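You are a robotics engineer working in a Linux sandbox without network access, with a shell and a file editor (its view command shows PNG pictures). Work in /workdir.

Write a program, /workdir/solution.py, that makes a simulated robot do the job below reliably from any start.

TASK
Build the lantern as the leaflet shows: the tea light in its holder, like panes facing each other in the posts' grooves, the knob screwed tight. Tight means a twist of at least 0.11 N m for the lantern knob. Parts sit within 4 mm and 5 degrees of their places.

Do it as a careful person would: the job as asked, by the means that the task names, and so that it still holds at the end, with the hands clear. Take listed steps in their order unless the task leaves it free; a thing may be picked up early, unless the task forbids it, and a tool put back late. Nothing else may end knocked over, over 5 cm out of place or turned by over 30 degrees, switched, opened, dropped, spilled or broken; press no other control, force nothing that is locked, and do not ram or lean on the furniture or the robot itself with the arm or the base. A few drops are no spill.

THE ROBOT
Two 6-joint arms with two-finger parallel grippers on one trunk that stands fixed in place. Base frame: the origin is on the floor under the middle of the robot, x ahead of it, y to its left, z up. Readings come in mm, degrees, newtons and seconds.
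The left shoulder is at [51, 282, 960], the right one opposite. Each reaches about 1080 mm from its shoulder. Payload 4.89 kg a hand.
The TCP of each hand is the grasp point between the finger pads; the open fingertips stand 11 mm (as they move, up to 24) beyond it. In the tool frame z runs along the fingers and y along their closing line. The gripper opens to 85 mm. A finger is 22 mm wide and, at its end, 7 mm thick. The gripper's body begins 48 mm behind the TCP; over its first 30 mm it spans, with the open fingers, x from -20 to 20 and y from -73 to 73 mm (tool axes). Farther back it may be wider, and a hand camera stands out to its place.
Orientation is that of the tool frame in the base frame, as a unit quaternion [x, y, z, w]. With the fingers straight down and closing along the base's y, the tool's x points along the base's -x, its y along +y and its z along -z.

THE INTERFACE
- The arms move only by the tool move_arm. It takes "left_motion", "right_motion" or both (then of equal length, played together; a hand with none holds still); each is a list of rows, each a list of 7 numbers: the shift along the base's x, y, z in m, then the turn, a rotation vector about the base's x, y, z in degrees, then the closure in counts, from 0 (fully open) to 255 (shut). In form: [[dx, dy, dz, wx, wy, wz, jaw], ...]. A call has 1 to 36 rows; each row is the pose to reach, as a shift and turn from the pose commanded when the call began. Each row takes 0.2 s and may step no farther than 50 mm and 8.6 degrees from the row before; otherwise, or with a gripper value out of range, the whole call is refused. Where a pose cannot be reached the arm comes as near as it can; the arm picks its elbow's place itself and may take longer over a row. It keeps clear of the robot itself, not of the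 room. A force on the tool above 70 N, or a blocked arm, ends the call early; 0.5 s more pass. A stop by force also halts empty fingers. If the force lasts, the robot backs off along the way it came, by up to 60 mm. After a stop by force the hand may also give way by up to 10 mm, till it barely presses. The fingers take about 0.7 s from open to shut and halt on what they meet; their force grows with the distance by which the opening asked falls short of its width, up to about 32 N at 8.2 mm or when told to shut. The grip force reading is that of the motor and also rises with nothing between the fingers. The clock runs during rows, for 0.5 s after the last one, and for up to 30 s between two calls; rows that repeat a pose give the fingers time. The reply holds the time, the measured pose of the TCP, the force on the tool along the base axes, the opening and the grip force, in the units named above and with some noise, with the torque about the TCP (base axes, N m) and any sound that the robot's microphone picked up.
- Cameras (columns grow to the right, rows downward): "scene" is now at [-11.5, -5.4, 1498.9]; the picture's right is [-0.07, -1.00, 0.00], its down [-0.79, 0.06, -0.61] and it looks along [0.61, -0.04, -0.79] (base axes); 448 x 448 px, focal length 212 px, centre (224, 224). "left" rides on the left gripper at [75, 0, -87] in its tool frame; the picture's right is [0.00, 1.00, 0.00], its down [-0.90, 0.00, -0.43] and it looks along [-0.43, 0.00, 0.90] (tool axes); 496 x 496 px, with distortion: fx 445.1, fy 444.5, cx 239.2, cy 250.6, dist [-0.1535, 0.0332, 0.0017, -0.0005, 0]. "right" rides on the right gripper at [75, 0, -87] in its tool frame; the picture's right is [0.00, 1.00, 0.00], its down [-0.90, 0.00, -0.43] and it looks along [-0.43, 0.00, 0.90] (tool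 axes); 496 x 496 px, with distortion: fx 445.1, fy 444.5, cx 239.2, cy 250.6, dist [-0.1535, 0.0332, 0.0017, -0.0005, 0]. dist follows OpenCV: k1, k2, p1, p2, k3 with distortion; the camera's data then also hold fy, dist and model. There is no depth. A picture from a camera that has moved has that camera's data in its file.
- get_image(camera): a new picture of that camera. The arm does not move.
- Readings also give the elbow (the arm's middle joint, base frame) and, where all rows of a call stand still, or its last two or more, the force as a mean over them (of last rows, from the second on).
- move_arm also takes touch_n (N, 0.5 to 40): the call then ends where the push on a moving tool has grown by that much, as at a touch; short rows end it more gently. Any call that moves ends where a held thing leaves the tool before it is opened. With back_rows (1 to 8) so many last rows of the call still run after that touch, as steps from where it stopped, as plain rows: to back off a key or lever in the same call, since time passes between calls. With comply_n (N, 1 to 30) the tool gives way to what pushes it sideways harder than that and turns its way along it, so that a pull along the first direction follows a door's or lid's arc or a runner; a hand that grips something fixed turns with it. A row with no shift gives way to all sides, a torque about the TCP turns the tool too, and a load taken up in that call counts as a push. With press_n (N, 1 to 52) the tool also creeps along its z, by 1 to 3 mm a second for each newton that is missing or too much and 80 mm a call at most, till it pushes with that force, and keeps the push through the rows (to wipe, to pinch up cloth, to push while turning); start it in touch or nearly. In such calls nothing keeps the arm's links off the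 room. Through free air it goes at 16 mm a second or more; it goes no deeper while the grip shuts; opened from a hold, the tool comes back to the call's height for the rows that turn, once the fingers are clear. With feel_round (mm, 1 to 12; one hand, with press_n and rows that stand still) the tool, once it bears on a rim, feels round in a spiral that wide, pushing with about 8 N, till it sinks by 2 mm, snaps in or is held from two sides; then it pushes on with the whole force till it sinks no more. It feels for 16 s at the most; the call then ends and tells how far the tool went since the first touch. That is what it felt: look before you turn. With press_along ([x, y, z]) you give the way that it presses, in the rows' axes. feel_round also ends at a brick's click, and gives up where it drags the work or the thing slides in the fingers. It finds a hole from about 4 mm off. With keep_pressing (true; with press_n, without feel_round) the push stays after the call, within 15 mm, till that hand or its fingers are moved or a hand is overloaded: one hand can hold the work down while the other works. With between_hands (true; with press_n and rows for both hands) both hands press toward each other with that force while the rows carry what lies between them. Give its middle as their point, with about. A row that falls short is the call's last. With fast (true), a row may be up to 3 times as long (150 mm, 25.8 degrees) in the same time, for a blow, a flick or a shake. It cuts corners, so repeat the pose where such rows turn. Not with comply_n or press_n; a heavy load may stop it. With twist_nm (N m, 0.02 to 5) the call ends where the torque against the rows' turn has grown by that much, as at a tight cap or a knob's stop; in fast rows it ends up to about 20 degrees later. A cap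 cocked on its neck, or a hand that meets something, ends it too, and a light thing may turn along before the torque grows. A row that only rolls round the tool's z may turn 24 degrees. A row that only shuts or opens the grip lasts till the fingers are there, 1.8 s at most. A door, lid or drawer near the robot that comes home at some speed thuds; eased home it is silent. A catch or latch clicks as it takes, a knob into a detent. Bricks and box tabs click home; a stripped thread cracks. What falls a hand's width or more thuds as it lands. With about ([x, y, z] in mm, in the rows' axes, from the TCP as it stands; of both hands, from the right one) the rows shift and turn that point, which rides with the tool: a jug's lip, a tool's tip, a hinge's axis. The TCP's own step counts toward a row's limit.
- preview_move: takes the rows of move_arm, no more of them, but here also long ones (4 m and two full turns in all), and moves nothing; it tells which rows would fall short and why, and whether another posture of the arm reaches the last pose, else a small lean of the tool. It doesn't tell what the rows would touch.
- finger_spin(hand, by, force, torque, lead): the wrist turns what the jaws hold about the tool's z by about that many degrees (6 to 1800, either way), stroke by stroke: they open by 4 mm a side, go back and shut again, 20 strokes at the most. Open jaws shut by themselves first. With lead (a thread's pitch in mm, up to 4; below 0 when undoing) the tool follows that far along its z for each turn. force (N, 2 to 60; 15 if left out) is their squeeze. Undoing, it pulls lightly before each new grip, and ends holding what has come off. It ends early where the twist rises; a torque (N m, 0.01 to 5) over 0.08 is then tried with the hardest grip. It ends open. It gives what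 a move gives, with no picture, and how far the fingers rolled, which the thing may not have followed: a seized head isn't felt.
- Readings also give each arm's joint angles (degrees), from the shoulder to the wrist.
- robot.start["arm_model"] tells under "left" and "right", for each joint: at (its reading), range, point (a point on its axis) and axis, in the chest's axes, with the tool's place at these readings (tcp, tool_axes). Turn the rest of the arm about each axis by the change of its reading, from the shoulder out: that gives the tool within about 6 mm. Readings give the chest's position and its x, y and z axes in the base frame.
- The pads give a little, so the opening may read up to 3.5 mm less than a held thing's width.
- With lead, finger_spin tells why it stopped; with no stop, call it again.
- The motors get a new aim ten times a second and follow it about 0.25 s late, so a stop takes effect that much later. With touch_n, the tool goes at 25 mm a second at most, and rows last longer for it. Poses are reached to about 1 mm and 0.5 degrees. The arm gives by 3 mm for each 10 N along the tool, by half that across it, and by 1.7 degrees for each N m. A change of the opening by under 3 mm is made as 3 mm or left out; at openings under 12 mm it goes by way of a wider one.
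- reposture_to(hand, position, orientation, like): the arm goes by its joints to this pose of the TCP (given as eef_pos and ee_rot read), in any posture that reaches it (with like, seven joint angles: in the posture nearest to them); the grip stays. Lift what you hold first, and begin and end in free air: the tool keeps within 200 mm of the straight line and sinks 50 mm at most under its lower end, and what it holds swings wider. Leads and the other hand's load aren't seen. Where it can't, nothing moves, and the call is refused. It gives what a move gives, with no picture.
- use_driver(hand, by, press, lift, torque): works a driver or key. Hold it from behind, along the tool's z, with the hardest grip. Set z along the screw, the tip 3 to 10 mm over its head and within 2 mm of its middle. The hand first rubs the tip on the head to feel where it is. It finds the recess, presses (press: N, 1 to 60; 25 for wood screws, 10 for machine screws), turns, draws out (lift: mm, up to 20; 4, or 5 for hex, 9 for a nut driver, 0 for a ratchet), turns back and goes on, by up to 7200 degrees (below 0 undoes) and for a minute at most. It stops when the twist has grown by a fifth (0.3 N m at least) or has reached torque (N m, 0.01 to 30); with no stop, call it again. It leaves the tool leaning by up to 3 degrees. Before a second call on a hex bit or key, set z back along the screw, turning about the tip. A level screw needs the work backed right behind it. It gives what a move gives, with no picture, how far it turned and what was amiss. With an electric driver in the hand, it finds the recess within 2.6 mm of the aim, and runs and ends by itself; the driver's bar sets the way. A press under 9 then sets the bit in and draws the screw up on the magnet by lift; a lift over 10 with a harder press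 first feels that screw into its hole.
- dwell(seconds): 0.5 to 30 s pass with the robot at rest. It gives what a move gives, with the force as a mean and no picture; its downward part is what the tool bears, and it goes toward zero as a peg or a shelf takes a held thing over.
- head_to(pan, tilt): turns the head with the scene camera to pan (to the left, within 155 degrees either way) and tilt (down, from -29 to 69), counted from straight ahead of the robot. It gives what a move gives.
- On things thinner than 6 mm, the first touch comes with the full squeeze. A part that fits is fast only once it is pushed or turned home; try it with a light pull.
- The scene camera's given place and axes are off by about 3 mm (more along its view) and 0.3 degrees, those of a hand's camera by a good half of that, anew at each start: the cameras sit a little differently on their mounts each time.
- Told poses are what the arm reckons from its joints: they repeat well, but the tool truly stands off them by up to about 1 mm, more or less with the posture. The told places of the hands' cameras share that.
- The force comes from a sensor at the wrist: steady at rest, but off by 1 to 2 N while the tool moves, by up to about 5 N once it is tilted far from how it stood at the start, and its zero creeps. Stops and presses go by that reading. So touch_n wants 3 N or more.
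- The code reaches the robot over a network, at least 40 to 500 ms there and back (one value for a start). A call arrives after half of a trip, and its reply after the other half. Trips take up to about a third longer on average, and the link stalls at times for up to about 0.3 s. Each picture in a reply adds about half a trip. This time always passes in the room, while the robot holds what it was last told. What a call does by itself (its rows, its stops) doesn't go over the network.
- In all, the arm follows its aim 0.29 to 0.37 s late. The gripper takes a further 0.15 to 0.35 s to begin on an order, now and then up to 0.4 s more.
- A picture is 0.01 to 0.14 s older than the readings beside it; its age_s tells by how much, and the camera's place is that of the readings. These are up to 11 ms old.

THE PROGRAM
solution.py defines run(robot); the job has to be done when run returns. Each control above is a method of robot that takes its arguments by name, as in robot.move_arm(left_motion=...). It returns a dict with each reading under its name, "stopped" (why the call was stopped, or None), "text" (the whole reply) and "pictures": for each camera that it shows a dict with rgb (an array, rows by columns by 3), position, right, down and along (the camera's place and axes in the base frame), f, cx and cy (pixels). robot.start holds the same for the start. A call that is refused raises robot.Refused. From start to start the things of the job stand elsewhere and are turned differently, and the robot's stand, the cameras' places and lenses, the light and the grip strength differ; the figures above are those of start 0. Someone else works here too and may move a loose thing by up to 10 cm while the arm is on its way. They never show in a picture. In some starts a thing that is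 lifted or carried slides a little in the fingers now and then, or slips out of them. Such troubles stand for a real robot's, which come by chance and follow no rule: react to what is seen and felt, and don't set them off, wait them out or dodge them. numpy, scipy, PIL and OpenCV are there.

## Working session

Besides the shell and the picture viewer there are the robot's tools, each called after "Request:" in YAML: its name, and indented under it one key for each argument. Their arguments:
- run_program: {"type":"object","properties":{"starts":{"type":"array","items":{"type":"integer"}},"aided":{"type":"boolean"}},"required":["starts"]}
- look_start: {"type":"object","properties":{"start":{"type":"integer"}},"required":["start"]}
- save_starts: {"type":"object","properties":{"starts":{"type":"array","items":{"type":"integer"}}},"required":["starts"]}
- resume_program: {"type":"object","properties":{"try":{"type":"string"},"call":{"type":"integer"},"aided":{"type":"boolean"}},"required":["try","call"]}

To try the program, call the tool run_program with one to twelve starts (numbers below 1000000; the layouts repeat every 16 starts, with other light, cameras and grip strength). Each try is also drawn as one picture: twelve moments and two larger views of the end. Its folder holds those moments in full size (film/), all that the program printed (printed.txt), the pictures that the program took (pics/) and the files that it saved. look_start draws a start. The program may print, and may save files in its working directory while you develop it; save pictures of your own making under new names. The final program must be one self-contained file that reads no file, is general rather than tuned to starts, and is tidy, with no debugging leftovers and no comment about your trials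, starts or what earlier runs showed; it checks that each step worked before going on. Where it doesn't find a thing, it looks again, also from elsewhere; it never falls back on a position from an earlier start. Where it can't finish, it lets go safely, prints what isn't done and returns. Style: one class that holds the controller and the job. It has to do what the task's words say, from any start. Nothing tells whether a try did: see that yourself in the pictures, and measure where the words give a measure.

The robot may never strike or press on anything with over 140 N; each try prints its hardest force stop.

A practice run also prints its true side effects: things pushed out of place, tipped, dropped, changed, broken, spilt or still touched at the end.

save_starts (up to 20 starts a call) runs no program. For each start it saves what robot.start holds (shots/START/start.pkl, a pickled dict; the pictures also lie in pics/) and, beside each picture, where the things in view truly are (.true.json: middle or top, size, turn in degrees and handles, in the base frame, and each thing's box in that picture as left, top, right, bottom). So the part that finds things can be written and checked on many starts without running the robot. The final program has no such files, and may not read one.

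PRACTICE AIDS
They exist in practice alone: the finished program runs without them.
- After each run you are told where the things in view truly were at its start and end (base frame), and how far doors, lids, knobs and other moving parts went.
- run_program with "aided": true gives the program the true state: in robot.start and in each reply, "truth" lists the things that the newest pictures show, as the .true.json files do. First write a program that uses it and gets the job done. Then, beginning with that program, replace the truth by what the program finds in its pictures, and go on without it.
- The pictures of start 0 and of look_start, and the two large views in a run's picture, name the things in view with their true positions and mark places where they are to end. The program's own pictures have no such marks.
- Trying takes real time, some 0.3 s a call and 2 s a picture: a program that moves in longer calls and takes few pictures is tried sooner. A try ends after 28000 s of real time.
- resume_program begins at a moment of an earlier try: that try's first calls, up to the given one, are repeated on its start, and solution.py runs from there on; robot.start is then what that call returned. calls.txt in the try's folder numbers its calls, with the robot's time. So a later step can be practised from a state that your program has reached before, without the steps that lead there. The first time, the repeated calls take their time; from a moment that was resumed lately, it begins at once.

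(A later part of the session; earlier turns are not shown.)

```bash
cd /workdir && cat src/b_vision.py
```

```text
# ---------------------------------------------------------------- pictures

def project(view, points):
    """Pixel places of points, and whether they fall inside the picture."""
    local = apply(inverse(view.camera), points)
    depth = np.maximum(local[..., 2], 1.0)
    x, y = local[..., 0] / depth, local[..., 1] / depth
    k1, k2, p1, p2, k3 = view.dist
    r2 = np.minimum(x * x + y * y, 1.0)
    radial = 1 + r2 * (k1 + r2 * (k2 + r2 * k3))
    u = view.focal[0] * (x * radial + 2 * p1 * x * y + p2 * (r2 + 2 * x * x)) + view.centre[0]
    v = view.focal[1] * (y * radial + 2 * p2 * x * y + p1 * (r2 + 2 * y * y)) + view.centre[1]
    rows, columns = view.image.shape[:2]
    inside = (local[..., 2] > 30) & (u > 4) & (u < columns - 5) & (v > 4) & (v < rows - 5)
    return np.stack([u, v], -1), inside


def sample(image, pixels):
    return cv2.remap(image, pixels.astype(np.float32), None, cv2.INTER_LINEAR, borderMode=cv2.BORDER_REPLICATE)


def rays(view, pixels):
    matrix = np.array([[view.focal[0], 0, view.centre[0]], [0, view.focal[1], view.centre[1]], [0, 0, 1]])
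    flat = cv2.undistortPoints(np.asarray(pixels, float).reshape(-1, 1, 2), matrix, view.dist).reshape(-1, 2)
    return np.c_[flat, np.ones(len(flat))] @ view.camera[:3, :3].T


def make_view(picture, mount, hands):
    """A picture with its camera's pose, corrected by the mount, and the hands that may be in it."""
    axes = Rotation.from_matrix(np.array([picture["right"], picture["down"], picture["along"]]).T)
    told = pose(axes.as_matrix(), picture["position"])
    return Record(image=np.asarray(picture["rgb"], np.float32), told=told, mount=mount, camera=told @ mount, hands=hands,
                  focal=(picture["f"], picture.get("fy", picture["f"])), centre=(picture["cx"], picture["cy"]),
                  dist=np.array(picture.get("dist", [0] * 5), float), colours=None)


def ramp(values, zero, one):
    return np.clip((values - zero) / (one - zero), 0, 1)


def colour_maps(view):
    """How much each pixel looks like each of the parts' colours, judged against the pale green board."""
    if view.colours is None:
        logs = np.log(cv2.GaussianBlur(view.image, (0, 0), 0.7) + 4)
        few = logs[::4, ::4].reshape(-1, 3)
        pale = few[(np.ptp(few, axis=1) < 0.3) & (few.mean(1) > np.percentile(few.mean(1), 90) - 0.5)]
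        board = pale[pale[:, 0] - pale[:, 1] <= np.percentile(pale[:, 0] - pale[:, 1], 70)] if len(pale) else few
        logs -= np.median(board, 0)
        light, red, blue = logs.mean(2), logs[..., 0] - logs[..., 1], logs[..., 2] - logs[..., 1]
        lit, glare = ramp(light, -2.0, -1.6), ramp(view.image[..., 0], 235, 250)
        rows, columns = light.shape
        grid = np.stack(np.meshgrid(np.arange(2, columns, 4), np.arange(2, rows, 4)), -1)
        eye = view.camera[:3, 3]
        covered = hidden(eye, eye + 400 * rays(view, grid), view.hands).reshape(grid.shape[:2])
        covered = ndimage.binary_dilation(covered, iterations=2).astype(np.float32)
        view.colours = {
            "open": 1 - cv2.resize(covered, (columns, rows), interpolation=cv2.INTER_NEAREST),
            "brown": lit * ramp(red, 0.12, 0.22) * ramp(red, 0.7, 0.55) * ramp(red + blue, 0.0, 0.1),
            "gold": np.maximum(lit * ramp(blue, -0.3, -0.45) * ramp(red, -0.05, 0.05), glare * ramp(blue, -0.1, -0.2)),
            "green": lit * ramp(red, -0.15, -0.3) * ramp(blue, -0.12, -0.25),
            "red": lit * ramp(red, 0.4, 0.6) * ramp(blue, -0.5, -0.3),
            "blue": lit * ramp(blue, 0.12, 0.25) * ramp(red, 0.15, 0.05),
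            "white": ramp(light, -0.05, 0.15) * ramp(red, 0.02, 0.07) * ramp(blue, -0.2, -0.1),
        }
    return view.colours


# ---------------------------------------------------------------- fitting models to edges

PROFILE_STEP = 0.5


def edges_in_view(view, thing, bodies, reach):
    """The thing's visible edge samples, with the picture's contrast across each up to `reach` pixels away."""
    eye = view.camera[:3, 3]
    edges = [thing.shape.edges]
    local_eye = apply(inverse(thing.pose), eye)
    for radius, low, high in thing.shape.barrels:
        spread = np.arccos(min(1.0, radius / max(norm(local_eye[:2]), 1e-6)))
        for bearing in np.arctan2(local_eye[1], local_eye[0]) + np.array([-spread, spread]) * 1.0:
            foot = radius * np.array([np.cos(bearing), np.sin(bearing), 0])
            edges.append(line(foot + low * Z, foot + high * Z, 1.2))
    edges = np.vstack(edges)
    points, tangents = apply(thing.pose, edges[:, :3]), edges[:, 3:] @ thing.pose[:3, :3].T
    pixels, keep = project(view, points)
    along = project(view, points + tangents)[0] - pixels
    keep &= norm(along) > 0.12 * view.focal[0] / norm(points - eye)
    others = [other for other in bodies if other is not thing] + view.hands
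    keep &= ~hidden(eye, points, [thing])
    for margin in np.array([[1, 1, 0], [-1, -1, 0], [1, -1, 0], [-1, 1, 0]]) @ view.camera[:3, :3].T:
        keep[keep] = ~hidden(eye, points[keep] + 0.8 * margin, others)
    points, pixels, along = points[keep], pixels[keep], along[keep]
    if len(points) == 0:
        return None
    along /= norm(along)[:, None]
    across = np.c_[-along[:, 1], along[:, 0]]
    offsets = np.arange(-reach - 1, reach + 1.01, PROFILE_STEP)
    track = pixels[:, None] + offsets[None, :, None] * across[:, None]
    profile = sum(sample(view.image, track + k * along[:, None]) for k in (-2, -1, 0, 1, 2)) / 5
    contrast = norm(profile[:, 4:] - profile[:, :-4]) / 2
    slope = np.stack([np.sum((project(view, points + 0.1 * axis)[0] - pixels) * across, 1) / 0.1
                      for axis in np.eye(3)], 1)
    return Record(points=points, slope=slope, contrast=contrast, offsets=offsets[2:-2])


def motion_rows(found, frame):
    """Pixels by which each sample moves for a shift (mm) and a turn (degrees) in a frame."""
    lever = np.radians(np.cross(found.points - frame[:3, 3], found.slope))
    return np.c_[found.slope @ frame[:3, :3], lever @ frame[:3, :3]]


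def strength(contrast):
    contrast = np.maximum(contrast - 2, 0)
    return contrast / (contrast + 8)


def nearest_edges(found, width):
    """For each sample, how far off the best nearby edge lies, and its strength."""
    c = found.contrast
    peak = (c[:, 1:-1] >= c[:, :-2]) & (c[:, 1:-1] > c[:, 2:])
    merit = peak * np.sqrt(c[:, 1:-1]) * np.exp(-0.5 * (found.offsets[1:-1] / width) ** 2)
    rows, k = np.arange(len(c)), merit.argmax(1) + 1
    before, top, after = c[rows, k - 1], c[rows, k], c[rows, k + 1]
    fine = 0.5 * (before - after) / np.minimum(before - 2 * top + after, -1e-6)
    return found.offsets[k] + PROFILE_STEP * np.clip(fine, -1, 1), strength(top) * (merit.max(1) > 0)


def best_step(founds, frame, spread):
    """The shift and turn in a frame, within about the spread, that lays the most samples on edges."""
    rows = np.vstack([motion_rows(found, frame) for found in founds]) * spread
    merit = strength(np.vstack([found.contrast for found in founds]))
    offsets = founds[0].offsets
    merit = np.pad(merit - 0.5 * ndimage.uniform_filter1d(merit, 17, axis=1), ((0, 0), (1, 1)))
    random = np.random.default_rng(0)
    steps = np.vstack([np.zeros(6), random.normal(size=(1500, 6)) * 0.7])
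    effect = np.sqrt((rows ** 2).mean(0)) + 1e-6
    blur = min(4.0, max(1.0, effect.max() / 2.5))
    for _ in range(7):
        smooth = ndimage.gaussian_filter1d(merit, blur / PROFILE_STEP, axis=1, mode="constant")
        index = np.rint((steps @ rows.T - offsets[0]) / PROFILE_STEP).astype(int) + 1
        score = smooth[np.arange(len(rows)), np.clip(index, 0, len(offsets) + 1)].mean(1)
        best = steps[np.argsort(-score * (1 - 0.01 * (steps ** 2).sum(1)))[:25]]
        scatter = np.minimum(0.6 * blur / effect, 0.3)
        steps = np.vstack([best, np.repeat(best, 24, 0) + random.normal(size=(600, 6)) * scatter])
        blur = max(0.5, blur * 0.65)
    return best[0] * spread


def own_frame(thing):
    return thing.pose @ shift(thing.shape.height / 2 * Z)


def search(views, thing, bodies, spread, frame=None):
    """Moves the thing to where its edges match best. The spread is in the frame, or in the thing's own."""
    frame = own_frame(thing) if frame is None else frame
    for scale in (1.0, 0.3):
        nearest = min(norm(view.camera[:3, 3] - middle(thing)) for view in views)
        sway = max(spread[:3]) + np.radians(max(spread[3:])) * 60
        reach = int(np.clip(1.5 * scale * sway * views[0].focal[0] / nearest, 5, 40))
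        founds = [found for found in (edges_in_view(view, thing, bodies, reach) for view in views) if found]
        if founds:
            step = best_step(founds, frame, scale * np.asarray(spread, float))
            thing.pose = frame @ nudge(step) @ inverse(frame) @ thing.pose


def register(view, things, bodies, spread):
    """Shifts the camera so that things of known pose match the picture."""
    founds = [found for found in (edges_in_view(view, thing, bodies, 14) for thing in things) if found]
    if sum(len(found.points) for found in founds) > 30:
        view.camera = view.camera @ nudge(-best_step(founds, view.camera, np.asarray(spread, float)))


def refine(views, free, fixed, bodies, slack, mount_spread=None):
    """Least squares on the edges, for the poses of the free things and of the cameras.

    free lists (thing, spread, frame) as for search. Each camera is tied by its slack (mm, degrees)
    to view.told @ view.mount. With mount_spread, a further correction shared by all views is returned.
    """
    size = 6 * (len(free) + len(views) + 1)
    frames = [own_frame(thing) if frame is None else frame for thing, _, frame in free]
    spreads = np.r_[np.ravel([spread for _, spread, _ in free]), np.tile(np.repeat(slack, 3), len(views)),
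                    np.repeat(mount_spread or (1e-4, 1e-4), 3)]
    state = np.zeros(size)
    for k, view in enumerate(views, len(free)):
        offset = inverse(view.told @ view.mount) @ view.camera
        state[6 * k:6 * k + 6] = np.r_[offset[:3, 3], turn_between(np.eye(4), offset)]
    starts = [thing.pose for thing, _, _ in free]
    for width in (1.5, 1.0, 0.8):
        rows, misses, strengths = [], [], []
        for v, view in enumerate(views, len(free)):
            for t, thing in enumerate([entry[0] for entry in free] + list(fixed)):
                found = edges_in_view(view, thing, bodies, 3)
                if found:
                    block = np.zeros((len(found.points), size))
                    block[:, 6 * v:6 * v + 6] = block[:, -6:] = -motion_rows(found, view.camera)
                    if t < len(free):
                        block[:, 6 * t:6 * t + 6] = motion_rows(found, frames[t])
                    miss, weight = nearest_edges(found, width)
                    rows.append(block), misses.append(miss), strengths.append(weight)
        if not rows:
            break
        rows, misses, strengths = np.vstack(rows), np.concatenate(misses), np.concatenate(strengths)
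        step = np.zeros(size)
        for _ in range(4):
            weight = strengths / (1 + ((misses - rows @ step) / (0.6 * width)) ** 2) ** 2 / 0.8 ** 2
            step = np.linalg.solve((rows.T * weight) @ rows + np.diag(spreads ** -2.0),
                                   rows.T @ (weight * misses) - state / spreads ** 2)
        state += step
        for t, (thing, _, _) in enumerate(free):
            thing.pose = frames[t] @ nudge(state[6 * t:6 * t + 6]) @ inverse(frames[t]) @ starts[t]
        for v, view in enumerate(views, len(free)):
            view.camera = view.told @ view.mount @ nudge(state[-6:]) @ nudge(state[6 * v:6 * v + 6])
    return nudge(state[-6:])


def edge_support(views, thing, bodies):
    """The share of the thing's visible edge samples that lie on an edge in the pictures."""
    hits = []
    for view in views:
        found = edges_in_view(view, thing, bodies, 3)
        if found:
            miss, weight = nearest_edges(found, 1.0)
            hits.append(ramp(np.abs(miss), 1.6, 0.8) * ramp(weight, 0.05, 0.25))
    return np.concatenate(hits).mean() if sum(map(len, hits)) >= 12 else 0.0


# ---------------------------------------------------------------- finding parts

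CELL = 3.0


def colour_at(views, colour, points):
    """How much a grid of points has the colour, as a mean over the views that show each."""
    total, count = 0, 0
    for view in views:
        pixels, inside = project(view, points)
        maps = colour_maps(view)
        seen = inside * sample(maps["open"], pixels)
        total, count = total + seen * sample(maps[colour], pixels), count + seen
    return (total / np.maximum(count, 0.5)).astype(np.float32), (count > 0.5).astype(np.float32)


def colour_matches(views, kind, rest, floor, centre, half, count):
    """The poses on a floor, within `half` of a centre, where the colours best suit a part resting so."""
    model = SHAPES[kind]
    points = apply(rest, model.paint)
    if model.colour == "white":
        points = points[points[:, 2] > points[:, 2].max() - 2]
    layers = np.rint((points[:, 2] - points[:, 2].max()) / 20)
    heights = {layer: points[layers == layer, 2].mean() for layer in np.unique(layers)}
    size = int(norm(points[:, :2]).max() / CELL) + 6
    axes = [np.arange(c - h - size * CELL, c + h + size * CELL, CELL) for c, h in zip(centre, half)]
    grid = np.stack(np.meshgrid(*axes, 0.0, indexing="ij"), -1)[:, :, 0]
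    planes = {layer: colour_at(views, model.colour, grid + (floor + z) * Z) for layer, z in heights.items()}
    widest = max(heights, key=lambda layer: (np.ptp(points[layers == layer, :2], axis=0).sum().round(-1), layer))

    def blend(layer, mask):
        return np.array([cv2.filter2D(plane, -1, mask.astype(np.float32)) for plane in planes[layer]])

    period = model.symmetry if rest[2, 2] > 0.9 else 180
    yaws = np.arange(0, period, 7.5) if period and size > 12 else [0]
    scores = []
    for yaw in yaws:
        cells = np.rint(apply(turn(yaw * Z), points)[:, :2] / CELL).astype(int) + size
        masks = {layer: np.zeros((2 * size + 1,) * 2, bool) for layer in heights}
        for layer, mask in masks.items():
            mask[tuple(cells[layers == layer].T)] = True
        apart = ndimage.distance_transform_edt(~np.any(list(masks.values()), 0)) * CELL
        on, seen = sum(blend(layer, mask) for layer, mask in masks.items())
        off, around = blend(widest, (apart > 5) & (apart < 13))
        scores.append(on / np.maximum(seen, 0.5 * sum(map(np.sum, masks.values()))) - off / np.maximum(around, 1))
    best, which = np.max(scores, 0), np.argmax(scores, 0)
    peaks = np.argwhere((best == ndimage.maximum_filter(best, 7)) & (best > 0.25))
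    peaks = sorted(map(tuple, peaks), key=lambda cell: -best[cell])[:count]
    return [(best[cell], shift(grid[cell] + floor * Z) @ turn(yaws[which[cell]] * Z) @ rest) for cell in peaks]


def loose_spread(thing):
    """How far a roughly placed part may be off. The roof may rest aslant on the board's edge."""
    tilts = {"roof": (8, 8), "post": (0.3, 0.3), "red pane": (1.5, 0.2), "blue pane": (1.5, 0.2)}
    reach = 7 if thing.kind == "roof" else 4
    return np.array([reach, reach, reach, *tilts.get(thing.kind, (1, 1)), 5 if thing.shape.symmetry else 1e-3])


def settle(views, thing, bodies, spread, slack=(0.4, 0.06)):
    """Fits a part to the views and returns how well it fits."""
    search(views, thing, bodies, spread)
    refine([Record(**vars(view)) for view in views], [(thing, spread, None)], [], bodies, slack)
    return edge_support(views, thing, bodies)


def orient_post(views, thing, bodies):
    """Finds which way a post and its grooves are turned."""
    def fit(where, spread):
        thing.pose = where
        if spread:
            search(views, thing, bodies, np.array(spread), shift(apply(where, POST * Z)))
        return edge_support(views, thing, bodies), thing.pose

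    squared = max((fit(where, [3, 3, 2, 0.4, 0.4, 12]) for where in alike(thing.pose, 30)[:3]), key=lambda t: t[0])
    thing.pose = max((fit(where, None) for where in alike(squared[1], 90)), key=lambda t: t[0])[1]


def overlap(thing, others):
    return clearance(apply(thing.pose, thing.shape.skin), others) < -1.2


def detect(views, kind, count, known, fixtures, floor, centre, half, rest=np.eye(4)):
    """Up to `count` parts of a kind that the views show, other than the known ones; the surest first."""
    found = []
    for colour, where in colour_matches(views, kind, rest, floor, centre, half, 3 * count + 3):
        thing = part(kind, where)
        showing = [view for view in views if project(view, middle(thing))[1]]
        if not showing or any(norm(middle(thing) - middle(other)) < 14 for other in known + found):
            continue
        if kind == "post":
            orient_post(showing, thing, known + fixtures)
        support = settle(showing, thing, known + fixtures, loose_spread(thing))
        if abs(thing.pose[2, 3] - floor) < 4 and kind != "roof":
            thing.pose = raised(thing.pose, floor - thing.pose[2, 3])
            support = settle(showing, thing, known + fixtures, loose_spread(thing) * (0.5, 0.5, 0.05, 1, 1, 0.3))
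        thing.merit = colour + support
        if support > 0.55 and not overlap(thing, known):
            found.append(thing)
        if sum(other.merit > 1.35 for other in found) >= count:
            break
    chosen = []
    for thing in sorted(found, key=lambda thing: -thing.merit):
        if len(chosen) < count and not overlap(thing, chosen):
            chosen.append(thing)
    return chosen


def racks(things, floor):
    """The racks in which the posts and the panes stand, each as the hull of two neighbours' feet."""
    found = []
    for a, b in itertools.combinations(things, 2):
        if a.shape.height == b.shape.height > 100 and norm(a.pose[:2, 3] - b.pose[:2, 3]) < 70:
            half = (21, 21) if a.kind == "post" else (57, 17)
            feet = np.vstack([apply(thing.pose, rectangle(*half, 0)) for thing in (a, b)]) * (1, 1, 0)
            found.append(body([solid(feet, feet + 22 * Z)], shift(floor * Z)))
    return found
```

```bash
cd /workdir && cat src/c_plan.py src/z_dev.py dev.py t5.py
```

```text
# ---------------------------------------------------------------- grasps and routes

PAD = 6.0


def grasp_style(width, opening, points, roll_step, depth):
    """How a part is held, and how deep it sinks into its place.

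    The points, best first, are where the pads bear, PAD mm behind the fingertips.
    """
    grasps = []
    for (rank, point), roll, lean in itertools.product(enumerate(points), range(0, 360, roll_step),
                                                       (0, 8, 16, 24, 32, 40, 48, -10, -20, -30, -40, -50)):
        tool = turn(roll * Z) @ shift(point) @ pointing(0, lean) @ shift((PAD - tip_reach(width)) * Z)
        grasps.append(Record(tool=tool, lean=lean, cost=4 * rank + (lean if lean >= 0 else 10 - 1.5 * lean)))
    return Record(width=width, opening=opening, grasps=grasps, depth=depth)


PANE_STYLE = grasp_style(3, 22, [(x, 0, PANE - z) for z in (24, 15) for x in (0, 16)], 180,
                         SOCKET_FLOOR + POST - BASE_TOP)
STYLES = {
    "holder": grasp_style(44, 58, [(0, 0, z) for z in (11.5, 13.5, 15.5)], 15, RING_TOP - BASE_TOP),
    "light": grasp_style(38, 52, [(0, 0, z) for z in (20, 22, 24)], 15, HOLDER - HOLDER_FLOOR),
    "post": grasp_style(18, 34, [(0, 0, POST - 30)], 90, BASE_TOP - SOCKET_FLOOR),
    "red pane": PANE_STYLE,
    "blue pane": PANE_STYLE,
    "frame": grasp_style(28, 44, [(0, y, z) for z in (8, 10) for y in (52, -52)], 90, POCKET),
    "roof": grasp_style(36, 54, [(0, 0, CAP_FOOT + z) for z in (7.5, 9.5, 12)], 90, PLUG),
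    "knob": grasp_style(28, 44, [(0, 0, 17)], 15, STUD_TOP - CAP_TOP - THREAD),
}


def alike(where, symmetry):
    """The poses in which a part looks the same as in the given one."""
    return [where @ turn(roll * Z) for roll in range(0, 360, symmetry or 15)]


def stance(thing):
    """The pose in which to take a part: upright, unless it really rests aslant."""
    return upright(thing.pose) if tilt(thing.pose) < (2 if thing.kind == "roof" else 5) else thing.pose


def strain(hand, tools):
    """A cost for how near the arm comes to its limits at these poses; infinite beyond them."""
    cost = 0.0
    for tool in tools:
        if not reachable(hand, tool):
            return np.inf
        stretch, roll = posture(hand, tool)
        cost = max(cost, max(0, stretch - 740) / 6 + abs(roll) / 30)
    return cost


def hand_clearance(tool, gaps, obstacles):
    return min(clearance(apply(tool, gripper_skin(round(gap))), obstacles) for gap in gaps)


def shaft_clearance(tool, gaps, obstacles):
    """The least room that the hand has at a pose and on its way straight up from there."""
    room = hand_clearance(tool, gaps, obstacles)
    for height in range(15, 200, 15):
        if room > 0:
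            room = min(room, hand_clearance(raised(tool, height), gaps[:1], obstacles) - 1)
    return room


def plan_transfer(thing, targets, obstacles, depth, lean=90):
    """The easiest hand, grasp and target for taking a part from where it is to one of the targets."""
    style = STYLES[thing.kind]
    start, gaps = stance(thing), (style.opening, style.width)
    picks = []
    for hand, grasp in itertools.product(SIDE, (grasp for grasp in style.grasps if abs(grasp.lean) <= lean)):
        tool = start @ grasp.tool
        picks.append((grasp.cost + strain(hand, [tool, raised(tool, 45)]), hand, grasp.tool))
    best = None
    for cost, hand, grasp in sorted(picks, key=lambda pick: pick[0]):
        if cost >= (best.cost if best else np.inf):
            break
        room = shaft_clearance(start @ grasp, gaps, obstacles)
        if room < 0.8:
            continue
        costs = [cost + 2 * max(0, 8 - room) + norm(turn_between(start, target)) / 60
                 + strain(hand, [target @ grasp, raised(target @ grasp, depth + 8)]) for target in targets]
        for k in np.argsort(costs):
            if costs[k] >= (best.cost if best else np.inf):
                break
            if shaft_clearance(targets[k] @ grasp, gaps, obstacles) > 0.8:
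                best = Record(cost=costs[k], hand=hand, grasp=grasp, target=targets[k], depth=depth)
                break
    return best


def plan_route(hand, start, goal, points, obstacles, lowest):
    """A way up, across and down on which the points (in the tool frame) keep off the obstacles.

    On the way across they also stay above the height `lowest`. A short way may go straight.
    """
    least = min(0.5, *(clearance(apply(end, points), obstacles) - 1 for end in (start, goal)))
    low = max(end[2, 3] + max(0, lowest - apply(end, points)[:, 2].min()) for end in (start, goal))
    ways = [([start, goal], [least])] if norm(goal[:2, 3] - start[:2, 3]) < 30 else []
    for height in np.arange(low, low + 320, 20):
        tops = [drawn_in(hand, raised(end, height - end[2, 3])) for end in (start, goal)]
        ways.append(([start, *tops, goal], [least, 10, least]))
    for corners, margins in ways:
        if all(clearance(apply(drawn_in(hand, tool), points), obstacles) >= margin
               for a, b, margin in zip(corners, corners[1:], margins) for tool in glide(hand, a, b, 18)):
            return corners
    return None


def vantages(target, distances):
    """Tool poses from which the hand's camera looks straight at a target."""
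    for distance, yaw, lean, sway in itertools.product(distances, range(0, 360, 30),
                                                       (-40, -25, -10, 5, 20), (0, -25, 25)):
        camera = pointing(yaw, lean) @ turn(sway * X) @ CAMERA
        yield shift(target - distance * camera[:3, 2]) @ camera @ inverse(CAMERA)



import pickle, time
np.set_printoptions(suppress=True, precision=2, linewidth=170)
def show(T): return np.r_[T[:3,3],Rotation.from_matrix(T[:3,:3]).as_euler('xyz',degrees=True)].round(2)
T0 = time.time()
class Counting:
    def __init__(self, robot, count=0): self.r = robot; self.count = count; self.start = robot.start; self.Refused = robot.Refused
    def __getattr__(self, name):
        def call(**k):
            self.count += 1
            reply = getattr(self.r, name)(**k)
            heard = [l for l in reply['text'].split('\n') if 'sound' in l or 'heard' in l]
            if heard or (reply.get('stopped') and 'as much as was asked' not in reply['stopped']): print('   !!', self.count, reply.get('stopped'), heard)
            return reply
        return call
class Dev(LanternBuilder):
    n = 0
    def log(self, *a): print(f"[{self.state['clock']:.0f}]", *a, flush=True)
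    def note(self, *a): self.log(f'v{self.n}', *a)
    def mark(self, name):
        pickle.dump(self.snapshot(), open(name + '.pkl', 'wb')); self.log('== mark', name, 'calls', self.robot.count, 'real', round(time.time() - T0))
    def snapshot(self):
        th = lambda p: [(t.kind, t.pose) for t in self.kit if t.placed == p]
        return dict(hand=self.hand, mount=dict(self.mount), offset={k: v.copy() for k, v in self.offset.items()}, base=self.base and self.base.pose,
                    loose=th(False), placed=th(True), fixtures=[([s.corners for s in f.solids], f.pose) for f in self.fixtures],
                    held=next((k for k, t in enumerate(self.some('', False)) if t is self.held), None), grip=self.grip, aim=dict(self.aim), jaw=dict(self.jaw),
                    state={k: v for k, v in self.state.items() if k != 'pictures'})
    def look(self):
        v = super().look()
        self.n += 1
        d = self.snapshot(); d['picture'] = self.state['pictures'][self.hand]
        pickle.dump(d, open(f'v{self.n:03d}.pkl', 'wb'))
        return v
def restore(b, path):
    d = pickle.load(open(path, 'rb'))
    b.state = {**d['state'], **b.state}; b.hand=d['hand']; b.mount=dict(d['mount']); b.offset={k:v.copy() for k,v in d['offset'].items()}; b.aim=dict(d['aim']); b.jaw=dict(d['jaw'])
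    b.base=part('base',d['base'])
    b.kit=[part(*t) for t in d['loose']+d['placed']]
    for t in b.kit[len(d['loose']):]: t.placed=True
    b.fixtures=[body([solid(c) for c in cs],p) for cs,p in d['fixtures']]
    b.held=b.kit[d['held']] if d['held'] is not None else None; b.grip=d['grip']; b.surveyed=True
    return b
from tools import *
import time, glob
for f in ('a_geom','b_vision','c_plan','d_job'): exec(compile(open(f'/workdir/src/{f}.py').read(),f,'exec'))
def rundir(run): return sorted(glob.glob(f'/workdir/runs/{run}*'))[-1]
def hands_of(r,own):
    out=[]
    for h in ('left','right'):
        t,R=toolpose(r,h); g=gripper(round(r[h+'_finger_gap']))
        out.append(Record(pose=pose(R,t),solids=g.fingers if h==own else g.solids))
    return out
def xview(run,n,own,mount=np.eye(4)):
    p,r,_=xp(run,n); return make_view(p,mount,hands_of(r,own))
def snap(run,n): return pickle.load(open(f'{rundir(run)}/'+(f'v{n:03d}.pkl' if isinstance(n,int) else n+'.pkl'),'rb'))
def restore(b,d):
    b.state=d['state']; b.hand=d['hand']; b.mount=dict(d['mount']); b.offset={k:v.copy() for k,v in d['offset'].items()}; b.aim=dict(d['aim']); b.jaw=dict(d['jaw'])
    b.base=part('base',d['base']) if d['base'] is not None else None
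    b.kit=[part(*t) for t in d['loose']+d['placed']]
    for t in b.kit[len(d['loose']):]: t.placed=True
    b.fixtures=[body([solid(c) for c in cs],p) for cs,p in d['fixtures']]
    b.held=b.kit[d['held']] if d['held'] is not None else None; b.grip=d['grip']; b.surveyed=True
    return b
def world(run,n):
    d=snap(run,n); b=restore(LanternBuilder(Record(start=d['state'])),d)
    if 'picture' in d:
        b.view=make_view(dict(d['picture'],position=d['picture']['position']+b.offset[b.hand]),b.mount[b.hand],hands_of(b.state,b.hand))
    return b
def draw(view,things,bodies,k=2,crop=True,margin=15,gamma=1):
    im=up((255*(view.image/255)**gamma).astype(np.uint8),k); allp=[]
    for t in things:
        f=edges_in_view(view,t,bodies,3)
        if not f: continue
        m,w=nearest_edges(f,1.0); px=project(view,f.points)[0]; allp.append(px)
        for (u,v),a,b in zip(px,m,w):
            cv2.circle(im,(int(((u+.5)*k-.5)*16),int(((v+.5)*k-.5)*16)),12,(0,255,0) if abs(a)<1.2 and b>.2 else (255,0,255),-1,cv2.LINE_AA,4)
    if crop and allp:
        a=np.vstack(allp); lo=np.maximum(a.min(0)-margin,0).astype(int)*k; hi=(a.max(0)+margin).astype(int)*k
        im=im[lo[1]:hi[1],lo[0]:hi[0]]
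    return np.ascontiguousarray(im[::-1,::-1])
def fitsize(im,s):
    k=s/max(im.shape[:2]); return cv2.resize(im,None,fx=k,fy=k,interpolation=cv2.INTER_AREA if k<1 else cv2.INTER_CUBIC)
def show(T): return np.r_[T[:3,3],Rotation.from_matrix(T[:3,:3]).as_euler('xyz',degrees=True)].round(2)
def sheet(run,ns,size=280,cols=4,marks=False,out='tmp/a.png'):
    ims=[]
    for n in ns:
        b=world(run,n)
        im=fitsize(draw(b.view,b.parts() if marks else [],b.bodies(),k=2,crop=False),size)
        cv2.putText(im,str(n),(3,14),0,.5,(255,255,0),1); ims.append(im)
    save(out,grid(ims,cols))
from scipy.optimize import minimize
def fitdims(views,make,x0,T,bodies=()):
    def cost(x):
        t=Record(shape=Record(edges=np.vstack(make(x)[0]),barrels=make(x)[1]),solids=T.solids,pose=T.pose)
        s=[]
        for v in views:
            f=edges_in_view(v,t,list(bodies),1)
            if f: s.append(np.sqrt(f.contrast[:,2]))
        return -np.concatenate(s).mean()
    x0=np.array(x0,float)
    r=minimize(cost,x0,method='Nelder-Mead',options=dict(initial_simplex=np.vstack([x0,x0+np.eye(len(x0))*.5]),xatol=.02,fatol=1e-3))
    return r.x.round(2),round(r.fun,2)
from dev import *
import sys
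N={'frame':'lantern top frame','roof':'lantern roof','holder':'tea light holder','light':'battery tea light','knob':'lantern knob','post':'lantern post','red pane':'berry pane','blue pane':'blue flower pane'}
def from_truth(s):
    T=truth(s); b=LanternBuilder(Record(start=load(s))); b.surveyed=True
    c=[t for t in T if t['name']=='lantern base'][0]['centre']; b.base=part('base',shift([c[0],c[1],769]))
    for k,n in N.items():
        for t in T:
            if t['name']==n: b.kit.append(part(k,shift([*t['centre'][:2],round(t['centre'][2]-t['size'][2]/2)])@turn(t['yaw']*Z)))
    b.fixtures=[body([box(77, 40, 0, 22), box(40, 77, 0, 22)], b.base.pose)]+racks(b.kit,769)
    return b
if __name__=='__main__':
  for s in map(int,sys.argv[1:]):
    b=from_truth(s); b.note=lambda *a:0; out=[]
    if b.missing(): print(s,'missing',b.missing())
    def carry(thing,targets,depth):
        plan=plan_transfer(thing,targets,b.obstacles(thing),depth)
        out.append(f"{thing.kind[:4]}{'*' if depth==RACK else ''}:"+(f"{plan.hand[0]}{round(tilt(turn(180*X)@plan.target@plan.grasp))}({plan.cost:.0f})" if plan else 'NONE'))
        thing.pose=plan.target if plan else targets[0]
    b.carry=carry; t=time.time()
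    for step in ('set_holder','set_light','set_posts','set_panes','set_frame','set_roof','set_knob'):
        try: getattr(b,step)()
        except Exception as e: out.append(step+'?')
    print(s,round(time.time()-t),' '.join(out))
```

```bash
cd /workdir && cat src/d_job.py
```

```text
# ---------------------------------------------------------------- the job

KIT = {"frame": 1, "roof": 1, "holder": 1, "light": 1, "knob": 1, "red pane": 2, "blue pane": 2, "post": 4}
BENCH = Record(centre=np.array([750.0, -100.0]), height=770.0)
TWIST = 0.17
FIRM_SPREAD = np.array([0.8, 0.5, 0.5, 0.3, 1.2, 0.4])
SLID_SPREAD = np.array([5, 0.7, 7, 0.5, 6, 0.5])
PLACED_SPREAD = np.array([0.6, 0.6, 0.3, 0.2, 0.2, 1.5])


class LanternBuilder:
    def __init__(self, robot):
        self.robot = robot
        self.state = robot.start
        self.mount = {hand: np.eye(4) for hand in SIDE}
        self.offset = {hand: np.zeros(3) for hand in SIDE}
        self.aim = {hand: self.told(hand) for hand in SIDE}
        self.jaw = dict.fromkeys(SIDE, 0)
        self.hand = "right"
        self.base = None
        self.kit, self.fixtures = [], []
        self.held, self.grip = None, None
        self.surveyed = False

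    # ------------------------------------------------------------ readings

    def told(self, hand):
        return pose(Rotation.from_quat(self.state[f"{hand}_ee_rot"]).as_matrix(), self.state[f"{hand}_eef_pos"])

    def tool(self):
        """The working hand's pose, corrected by what its camera last saw of the base."""
        return shift(self.offset[self.hand]) @ self.told(self.hand)

    def gap(self):
        return self.state[f"{self.hand}_finger_gap"]

    def force(self):
        return np.array(self.state[f"{self.hand}_ft_force"])

    def floor(self):
        return self.base.pose[2, 3] if self.base else BENCH.height

    def parts(self):
        return ([self.base] if self.base else []) + self.kit

    def some(self, name, placed):
        """The parts with that word in their kind that are already built in, or that are still loose."""
        return [thing for thing in self.kit if name in thing.kind and thing.placed == placed]

    def bodies(self):
        return self.parts() + self.fixtures

    def obstacles(self, moving=None):
        """What the hand must keep off: other parts, the bench, and what stands behind the board."""
        floor, (x, y) = self.floor(), self.base.pose[:2, 3] if self.base else BENCH.centre
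        back = max([x + 245] + [thing.pose[0, 3] + 30 for thing in self.kit]) - x
        top = min(0.0, moving.pose[2, 3] - floor) if moving else 0.0
        room = [box(600, 900, -100, top if self.surveyed else POST + 15),
                solid(rectangle(100, 900, -20, back + 95), rectangle(100, 900, 280, back + 180))]
        return [other for other in self.bodies() if other is not moving] + [body(room, shift((x, y, floor)))]

    # ------------------------------------------------------------ moving

    def update(self, reply):
        self.state = {**self.state, **reply}
        if self.held:
            self.held.pose = self.tool() @ self.grip
        return reply

    def follow(self, path, **options):
        """Moves the working hand through the poses. Returns why it was stopped, if it was."""
        hand = self.hand
        path = [shift(-self.offset[hand]) @ tool for tool in path]
        for first in range(0, len(path), 22):
            aim, stretch = self.aim[hand], path[first:first + 22]
            rows = [[*(tool[:3, 3] - aim[:3, 3]) / 1000, *turn_between(aim, tool), self.jaw[hand]]
                    for tool in stretch]
            reply = self.update(self.robot.move_arm(**{f"{hand}_motion": np.array(rows).tolist()}, **options))
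            self.aim[hand] = self.told(hand) if reply["stopped"] or "comply_n" in options else stretch[-1]
            if reply["stopped"]:
                return reply["stopped"]
        return None

    def commanded(self):
        return shift(self.offset[self.hand]) @ self.aim[self.hand]

    def move(self, *corners, step=40.0):
        """Moves through free air by way of the corners."""
        corners = [self.commanded(), *corners]
        path = [drawn_in(self.hand, tool) for a, b in zip(corners, corners[1:]) for tool in glide(self.hand, a, b, step)]
        stopped = self.follow(path)
        if stopped or norm(self.tool()[:3, 3] - path[-1][:3, 3]) > 8:
            raise RuntimeError(f"the {self.hand} hand did not get through ({stopped})")

    def creep(self, goal, force, step=2.0, **options):
        """Goes slowly to the goal, and tells whether something was touched on the way."""
        return self.follow(glide(self.hand, self.commanded(), goal, step), touch_n=force, **options) is not None

    def route(self, goal):
        points = gripper_skin(round(self.gap()))
        if self.held:
            points = np.vstack([points, apply(self.grip, self.held.shape.skin)])
        return plan_route(self.hand, self.commanded(), goal, points, self.obstacles(self.held), self.floor() + 80)

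    def travel(self, goal):
        corners = self.route(goal)
        if corners is None:
            raise RuntimeError("there is no free way for the hand")
        self.move(*corners[1:])

    def park(self):
        self.travel(shift((430, 430 * SIDE[self.hand], 1100)) @ DOWN)

    def use(self, hand):
        if hand != self.hand:
            self.park()
            self.hand = hand

    def set_gap(self, gap):
        self.jaw[self.hand] = round(np.interp(gap, [0, 11.2, 35.2, 60.5, 85], [255, 220, 150, 75, 0]))
        self.follow([self.commanded()])

    # ------------------------------------------------------------ seeing

    def look(self):
        picture = self.update(self.robot.get_image(camera=self.hand))["pictures"][self.hand]
        picture = dict(picture, position=picture["position"] + self.offset[self.hand])
        hands = []
        for hand in SIDE:
            model = gripper(round(self.state[f"{hand}_finger_gap"]))
            hands.append(body(model.fingers if hand == self.hand else model.solids, self.told(hand)))
        return make_view(picture, self.mount[self.hand], hands)

    def look_at(self, target, distances, cost=lambda tool: 0):
        """Takes a picture of a point from the free place that costs least."""
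        wish = pointing(0, -10)

        def total(tool):
            return cost(tool) + strain(self.hand, [tool]) + norm(turn_between(wish, tool)) / 10

        for tool in sorted(vantages(target, distances), key=total):
            if reachable(self.hand, tool) and hand_clearance(tool, [self.gap()], self.obstacles()) > 12:
                self.travel(tool)
                return self.look()
        raise RuntimeError("there is no place to look from")

    def find_base(self):
        views = []
        for x, y in ((0, 0), (80, -150), (-80, 150), (0, -300), (80, 100)):
            views.append(self.look_at(np.r_[BENCH.centre + (x, y), BENCH.height], [460]))
            found = detect(views, "base", 1, [], [], BENCH.height, BENCH.centre, (250, 350))
            if found and found[0].merit > 1.3:
                self.base = found[0]
                self.base.pose = min(alike(self.base.pose, 90), key=lambda where: -where[0, 0])
                self.fixtures = [body([box(77, 40, 0, 22), box(40, 77, 0, 22)], self.base.pose)]
                return
        raise RuntimeError("the base was not found")

    def calibrate(self):
        """Looks at the base from all round, to learn how the camera sits on the working hand."""
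        views, tools = [], []

        def sameness(tool):
            return -min([norm(turn_between(tool, other)) for other in tools] + [65])

        for distance in (300, 260, 330, 260, 300, 260):
            views.append(self.look_at(apply(self.base.pose, BASE_TOP * Z), [distance, distance + 50], sameness))
            tools.append(self.tool())
        seen = part("base", self.base.pose)
        search(views[:1], seen, [], np.array([4, 4, 3, 0.3, 0.3, 1]))
        for view in views[1:]:
            register(view, [seen], [], [3, 3, 3, 0.1, 0.1, 0.4])
        for _ in range(2):
            self.mount[self.hand] = self.mount[self.hand] @ refine(
                views, [(seen, [5, 5, 5, 0.3, 0.3, 1], None)], [], [], (0.2, 0.03), (2, 0.25))
            for view in views:
                view.mount = self.mount[self.hand]
        if edge_support(views, seen, []) < 0.6:
            raise RuntimeError(f"the {self.hand} camera could not be calibrated")
        return seen

    def survey(self):
        """Calibrates both cameras and finds the parts of the kit."""
        self.use("left")
        self.use("right")
        self.find_base()
        views = []
        for hand, sides in (("right", (0, -170, -330)), ("left", (130, 290))):
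            self.use(hand)
            seen = self.calibrate()
            if hand == "right":
                self.base.pose = seen.pose
            self.offset[hand] += middle(self.base) - middle(seen)
            views += [self.look_at(self.base.pose[:3, 3] + (50, side, 0), [430]) for side in sides]
        self.take_stock(views)
        for target in itertools.product((110, -30), (250, 0, -280), (0,)):
            if not self.missing():
                break
            self.use("left" if target[1] > 0 else "right")
            views.append(self.look_at(self.base.pose[:3, 3] + target, [380]))
            self.take_stock(views)
        if self.missing():
            raise RuntimeError(f"not found: {', '.join(self.missing())}")
        self.fixtures += racks(self.kit, self.floor())
        self.surveyed = True

    def missing(self):
        counts = {kind: count - sum(thing.kind == kind for thing in self.kit)
                  for kind, count in KIT.items()}
        return {kind: count for kind, count in counts.items() if count}

    def take_stock(self, views):
        for kind, count in self.missing().items():
            self.kit += detect(views, kind, count, self.parts(), self.fixtures, self.floor(),
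                                 self.base.pose[:2, 3] + (40, 0), (260, 480))

    def steady(self, view, near):
        """Learns from the base and what stands on it how far the hand is off its told place."""
        told = view.camera
        free = [(thing, PLACED_SPREAD, None) for thing in self.some("post", True)]
        fixed = [self.base] + self.some("frame", True) + self.some("roof", True)
        refine([view], free, fixed, self.bodies(), (0.5, 0.05))
        self.offset[self.hand] += apply(view.camera @ inverse(told), near) - near
        self.update({})

    def sight(self, thing, share):
        """Looks at a loose part once more and follows it. Tells whether it is still about there."""
        before = thing.pose
        support = settle([self.look()], thing, self.bodies(), share * loose_spread(thing) * (1, 1, 0.1, 1, 1, 1), (0.1, 0.02))
        self.note("sight", thing.kind, round(support, 2), show(thing.pose) - show(before))
        if support < 0.55:
            thing.pose = before
        return support >= 0.55

    def find_again(self, thing):
        """Looks for a part that is no longer where it was, first nearby and then farther off."""
        views, others = [], [other for other in self.parts() if other is not thing]
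        for x, y, reach in ((0, 0, 130), (-40, 70, 150), (40, -70, 150), (-80, -150, 300), (0, 150, 300)):
            views.append(self.look_at(np.r_[thing.pose[:2, 3] + (x, y), self.floor()], [330 + reach / 3]))
            found = len(views) > 1 and detect(views, thing.kind, 1, others, self.fixtures, self.floor(),
                                              thing.pose[:2, 3], (reach, reach))
            if found:
                self.note("found again", thing.kind, found[0].merit, show(found[0].pose) - show(thing.pose))
                thing.pose = found[0].pose
                return
        raise RuntimeError(f"the {thing.kind} is lost")

    # ------------------------------------------------------------ taking a part

    def take(self, thing, plan):
        """Takes hold of a part and lifts it. Tells whether it was where it had been seen."""
        style = STYLES[thing.kind]
        self.use(plan.hand)
        self.set_gap(style.opening)
        tips = apply(stance(thing) @ plan.grasp, gripper_skin(style.opening))[:, 2].min()
        above = apply(thing.pose, thing.shape.skin)[:, 2].max() - tips + 8
        for height, share in ((above + 50, 1.0), (above, 0.5)):
            self.travel(drawn_in(self.hand, raised(stance(thing) @ plan.grasp, height)))
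            if not self.sight(thing, share):
                return False
        start = raised(stance(thing) @ plan.grasp, above)
        self.move(start)
        if self.creep(raised(start, -above), 5, step=3.0) or not self.sight(thing, 0.3):
            self.move(start)
            return False
        self.set_gap(0)
        self.note("gap", self.gap(), self.force(), self.state[f"{self.hand}_gripper_force"])
        if not max(1.0, style.width - 3.5) < self.gap() < style.width + 2:
            self.set_gap(style.opening)
            self.move(start)
            return False
        error = inverse(self.tool()) @ thing.pose @ plan.grasp
        self.held, self.grip = thing, shift(error[:3, 3] * (1, 0, 1)) @ inverse(plan.grasp)
        self.move(raised(self.commanded(), 35), step=8.0)
        return True

    def check_grip(self):
        """Measures how the part lies in the fingers, and how far the hand is off its told place."""
        view, thing, tool = self.look(), self.held, self.tool()
        before, offset = self.grip, self.offset[self.hand].copy()
        pads, fits = tool @ shift(8 * Z), []
        for spread in (FIRM_SPREAD, SLID_SPREAD):
            thing.pose = tool @ self.grip
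            search([view], thing, self.bodies(), spread, pads)
            refine([Record(**vars(view))], [(thing, FIRM_SPREAD, pads)], [], self.bodies(), (0.02, 0.01))
            fits.append((edge_support([view], thing, self.bodies()), inverse(tool) @ thing.pose))
        support, self.grip = fits[int(fits[1][0] > fits[0][0] + 0.06)]
        self.update({})
        self.steady(view, thing.pose[:3, 3])
        for support, grip in fits:
            self.note("grip", round(support, 2), show(shift(-8 * Z) @ grip @ inverse(before) @ shift(8 * Z)), "foot", grip[:3, 3] - before[:3, 3], "offset", self.offset[self.hand] - offset)

    # ------------------------------------------------------------ setting it in

    def hover(self, wanted):
        """Brings the held part to a pose as exactly as the arm can."""
        goal = wanted @ inverse(self.grip)
        for _ in range(4):
            self.move(raised(goal, 3), goal, step=15.0)
            miss = wanted[:3, 3] - self.held.pose[:3, 3]
            self.note("hover", -miss, turn_between(wanted, self.held.pose))
            if norm(miss[:2]) < 0.5:
                break
            goal = shift(0.6 * miss) @ goal

    def lower(self, target, depth):
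        """Lowers the held part, slowly at the mouth and at the seat, till it bears. Returns how high it stays."""
        for height, step in ((depth - 7, 1.0), (6, 4.0), (-7, 1.0)):
            way = self.held.pose[2, 3] - target[2, 3] - height
            if way > 0.5 and self.creep(raised(self.commanded(), -way), 4 + step / 2, step):
                break
        return self.held.pose[2, 3] - target[2, 3]

    def insert(self, target, depth):
        """Sets the held part into its place, trying round about it if it catches on the rim."""
        self.travel(drawn_in(self.hand, raised(target, depth + 28) @ inverse(self.grip)))
        self.check_grip()
        self.move(raised(target, depth + 8) @ inverse(self.grip), step=15.0)
        self.check_grip()
        for miss in np.vstack([np.zeros(3), circle(0.9, 0, 6), circle(1.8, 0, 10)]):
            self.hover(shift(miss) @ raised(target, depth + 3))
            height = self.lower(target, depth)
            self.note("tap", miss, "height", round(height, 1), self.held.pose[:2, 3] - target[:2, 3], self.force())
            if height < min(3.0, depth / 2):
                return
            self.move(raised(self.commanded(), depth + 4 - height), step=8.0)
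        raise RuntimeError(f"the {self.held.kind} would not go in")

    def release(self):
        thing, self.held = self.held, None
        self.set_gap(STYLES[thing.kind].opening)
        self.move(raised(self.commanded(), 50), step=15.0)

    def carry(self, thing, targets, depth):
        """Takes a loose part and sets it into one of the targets."""
        for _ in range(4):
            plan = plan_transfer(thing, targets, self.obstacles(thing), depth)
            if plan is None:
                raise RuntimeError(f"the {thing.kind} is out of reach")
            self.note("plan", thing.kind, plan.hand, round(plan.cost), show(thing.pose @ plan.grasp), show(plan.target))
            if self.take(thing, plan):
                break
            self.find_again(thing)
        else:
            raise RuntimeError(f"the {thing.kind} could not be taken")
        self.insert(plan.target, depth)
        self.release()
        view = self.look()
        search([view], thing, self.bodies(), np.array([1.5, 1.5, 0.5, 0.5, 0.5, 2]))
        self.steady(view, middle(thing))
        support = settle([view], thing, self.bodies(), np.array([1, 1, 0.3, 0.3, 0.3, 2]), (0.05, 0.01))
        self.note("placed", thing.kind, round(support, 2), show(inverse(plan.target) @ thing.pose))

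    def stopover(self, thing, targets, slots):
        """The cost of the easiest way to the targets, and the rack slot that it goes by, if any."""
        obstacles, depth = self.obstacles(thing), STYLES[thing.kind].depth
        direct = plan_transfer(thing, targets, obstacles, depth)
        ways = [(direct.cost if direct else 1000, None)]
        for slot in slots if ways[0][0] > 60 else []:
            clear = [other for other in obstacles if norm(other.pose[:3, 3] - slot[:3, 3]) > 5]
            first = plan_transfer(thing, alike(slot, 180), clear, RACK)
            second = first and plan_transfer(part(thing.kind, first.target), targets, clear, depth)
            if second:
                ways.append((20 + first.cost + second.cost, first.target))
        return min(ways, key=lambda way: way[0])

    def fit(self, thing, targets, slots=()):
        """Builds a part in, by way of a free slot in its rack if no one grasp serves from where it stands."""
        free = [slot for slot in slots if all(norm(other.pose[:3, 3] - slot[:3, 3]) > 10 for other in self.kit)]
        slot = self.stopover(thing, targets, free)[1]
        if slot is not None:
            self.carry(thing, [slot], RACK)
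        self.carry(thing, targets, STYLES[thing.kind].depth)
        thing.placed = True

    # ------------------------------------------------------------ the leaflet's steps

    def the(self, kind):
        return next(thing for thing in self.parts() if thing.kind == kind)

    def posts(self):
        """The placed posts, in the order of the sockets."""
        posts = self.some("post", True)
        return [min(posts, key=lambda post: norm(post.pose[:3, 3] - socket)) for socket in apply(self.base.pose, SOCKETS)]

    def assign(self, things, places, slots, allowed=lambda order: True):
        """Pairs parts with places (each a list of poses) so that the hands have the easiest work.

        Parts that go straight to their place come first, and of them those for the far side.
        """
        ways = [[self.stopover(thing, targets, slots) for targets in places] for thing in things]
        self.note("costs", [[round(way[0]) for way in row] for row in ways])
        orders = filter(allowed, itertools.permutations(range(len(places))))
        order = min(orders, key=lambda order: sum(row[k][0] for row, k in zip(ways, order)))
        turns = sorted(range(len(things)), key=lambda n: (ways[n][order[n]][1] is not None, -places[order[n]][0][0, 3]))
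        return [(things[n], order[n]) for n in turns]

    def set_holder(self):
        self.fit(self.the("holder"), alike(raised(self.base.pose, BASE_TOP), 0))

    def set_light(self):
        self.fit(self.the("light"), alike(raised(self.base.pose, BASE_TOP + HOLDER_FLOOR), 0))

    def set_posts(self):
        places = [[self.base.pose @ shift(socket + SOCKET_FLOOR * Z) @ turn(90 * k * Z)]
                  for k, socket in enumerate(SOCKETS)]
        posts = self.some("post", False)
        slots = [stance(post) @ turn(roll * Z) for post in posts for roll in (0, 90)]
        for post, k in self.assign(posts, places, slots):
            self.fit(post, places[k], slots)

    def pane_place(self, side):
        a, b = (apply(post.pose, POST * Z) for post in (self.posts() * 2)[side:side + 2])
        yaw = np.degrees(np.arctan2(*(b - a)[1::-1]))
        return alike(shift(np.r_[(a + b)[:2] / 2, self.floor() + BASE_TOP]) @ turn(yaw * Z), 180)

    def set_panes(self):
        panes = sorted(self.some("pane", False), key=lambda thing: thing.kind)
        slots = [stance(pane) for pane in panes]
        for pane, side in self.assign(panes, [self.pane_place(side) for side in range(4)], slots,
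                                      lambda order: (order[0] - order[1]) % 2 == 0):
            self.fit(pane, self.pane_place(side), slots)

    def set_frame(self):
        tops = np.array([apply(post.pose, POST * Z) for post in self.posts()])
        centre = np.r_[tops.mean(0)[:2], self.floor() + SOCKET_FLOOR + POST - POCKET]
        self.fit(self.the("frame"), alike(pose(self.base.pose[:3, :3], centre), 90))

    def set_roof(self):
        self.fit(self.the("roof"), alike(raised(self.the("frame").pose, FRAME - PLUG), 90))

    def set_knob(self):
        self.fit(self.the("knob"), alike(raised(self.the("roof").pose, CAP_TOP + THREAD), 0))

    def tighten_knob(self):
        knob, roof = self.the("knob"), self.the("roof")
        plan = plan_transfer(knob, [stance(knob)], self.obstacles(knob), 0, lean=0)
        if plan is None:
            raise RuntimeError("the knob is out of reach")
        self.use(plan.hand)
        self.set_gap(STYLES["knob"].opening)
        self.travel(drawn_in(self.hand, raised(stance(knob) @ plan.grasp, 45)))
        self.sight(knob, 0.5)
        stops = 0
        for _ in range(8):
            self.move(stance(knob) @ plan.grasp, step=9.0)
            reply = self.update(self.robot.finger_spin(hand=self.hand, by=540, force=15, torque=TWIST, lead=PITCH))
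            self.aim[self.hand] = self.told(self.hand)
            self.set_gap(STYLES["knob"].opening)
            view = self.look()
            settle([view], roof, self.bodies(), np.array([1, 1, 0.5, 0.5, 0.5, 2]), (0.05, 0.01))
            settle([view], knob, self.bodies(), np.array([0.7, 0.7, 1.5, 0.3, 0.3, 1e-3]), (0.05, 0.01))
            height = (inverse(roof.pose) @ knob.pose)[2, 3] - CAP_TOP
            self.note("spin", reply["fingers rolled"], reply["stopped"], round(height, 1), show(roof.pose))
            stops = stops + 1 if "twist" in (reply["stopped"] or "") else 0
            if stops == 2:
                break
        self.move(raised(self.commanded(), 60), step=15.0)
        self.park()
```

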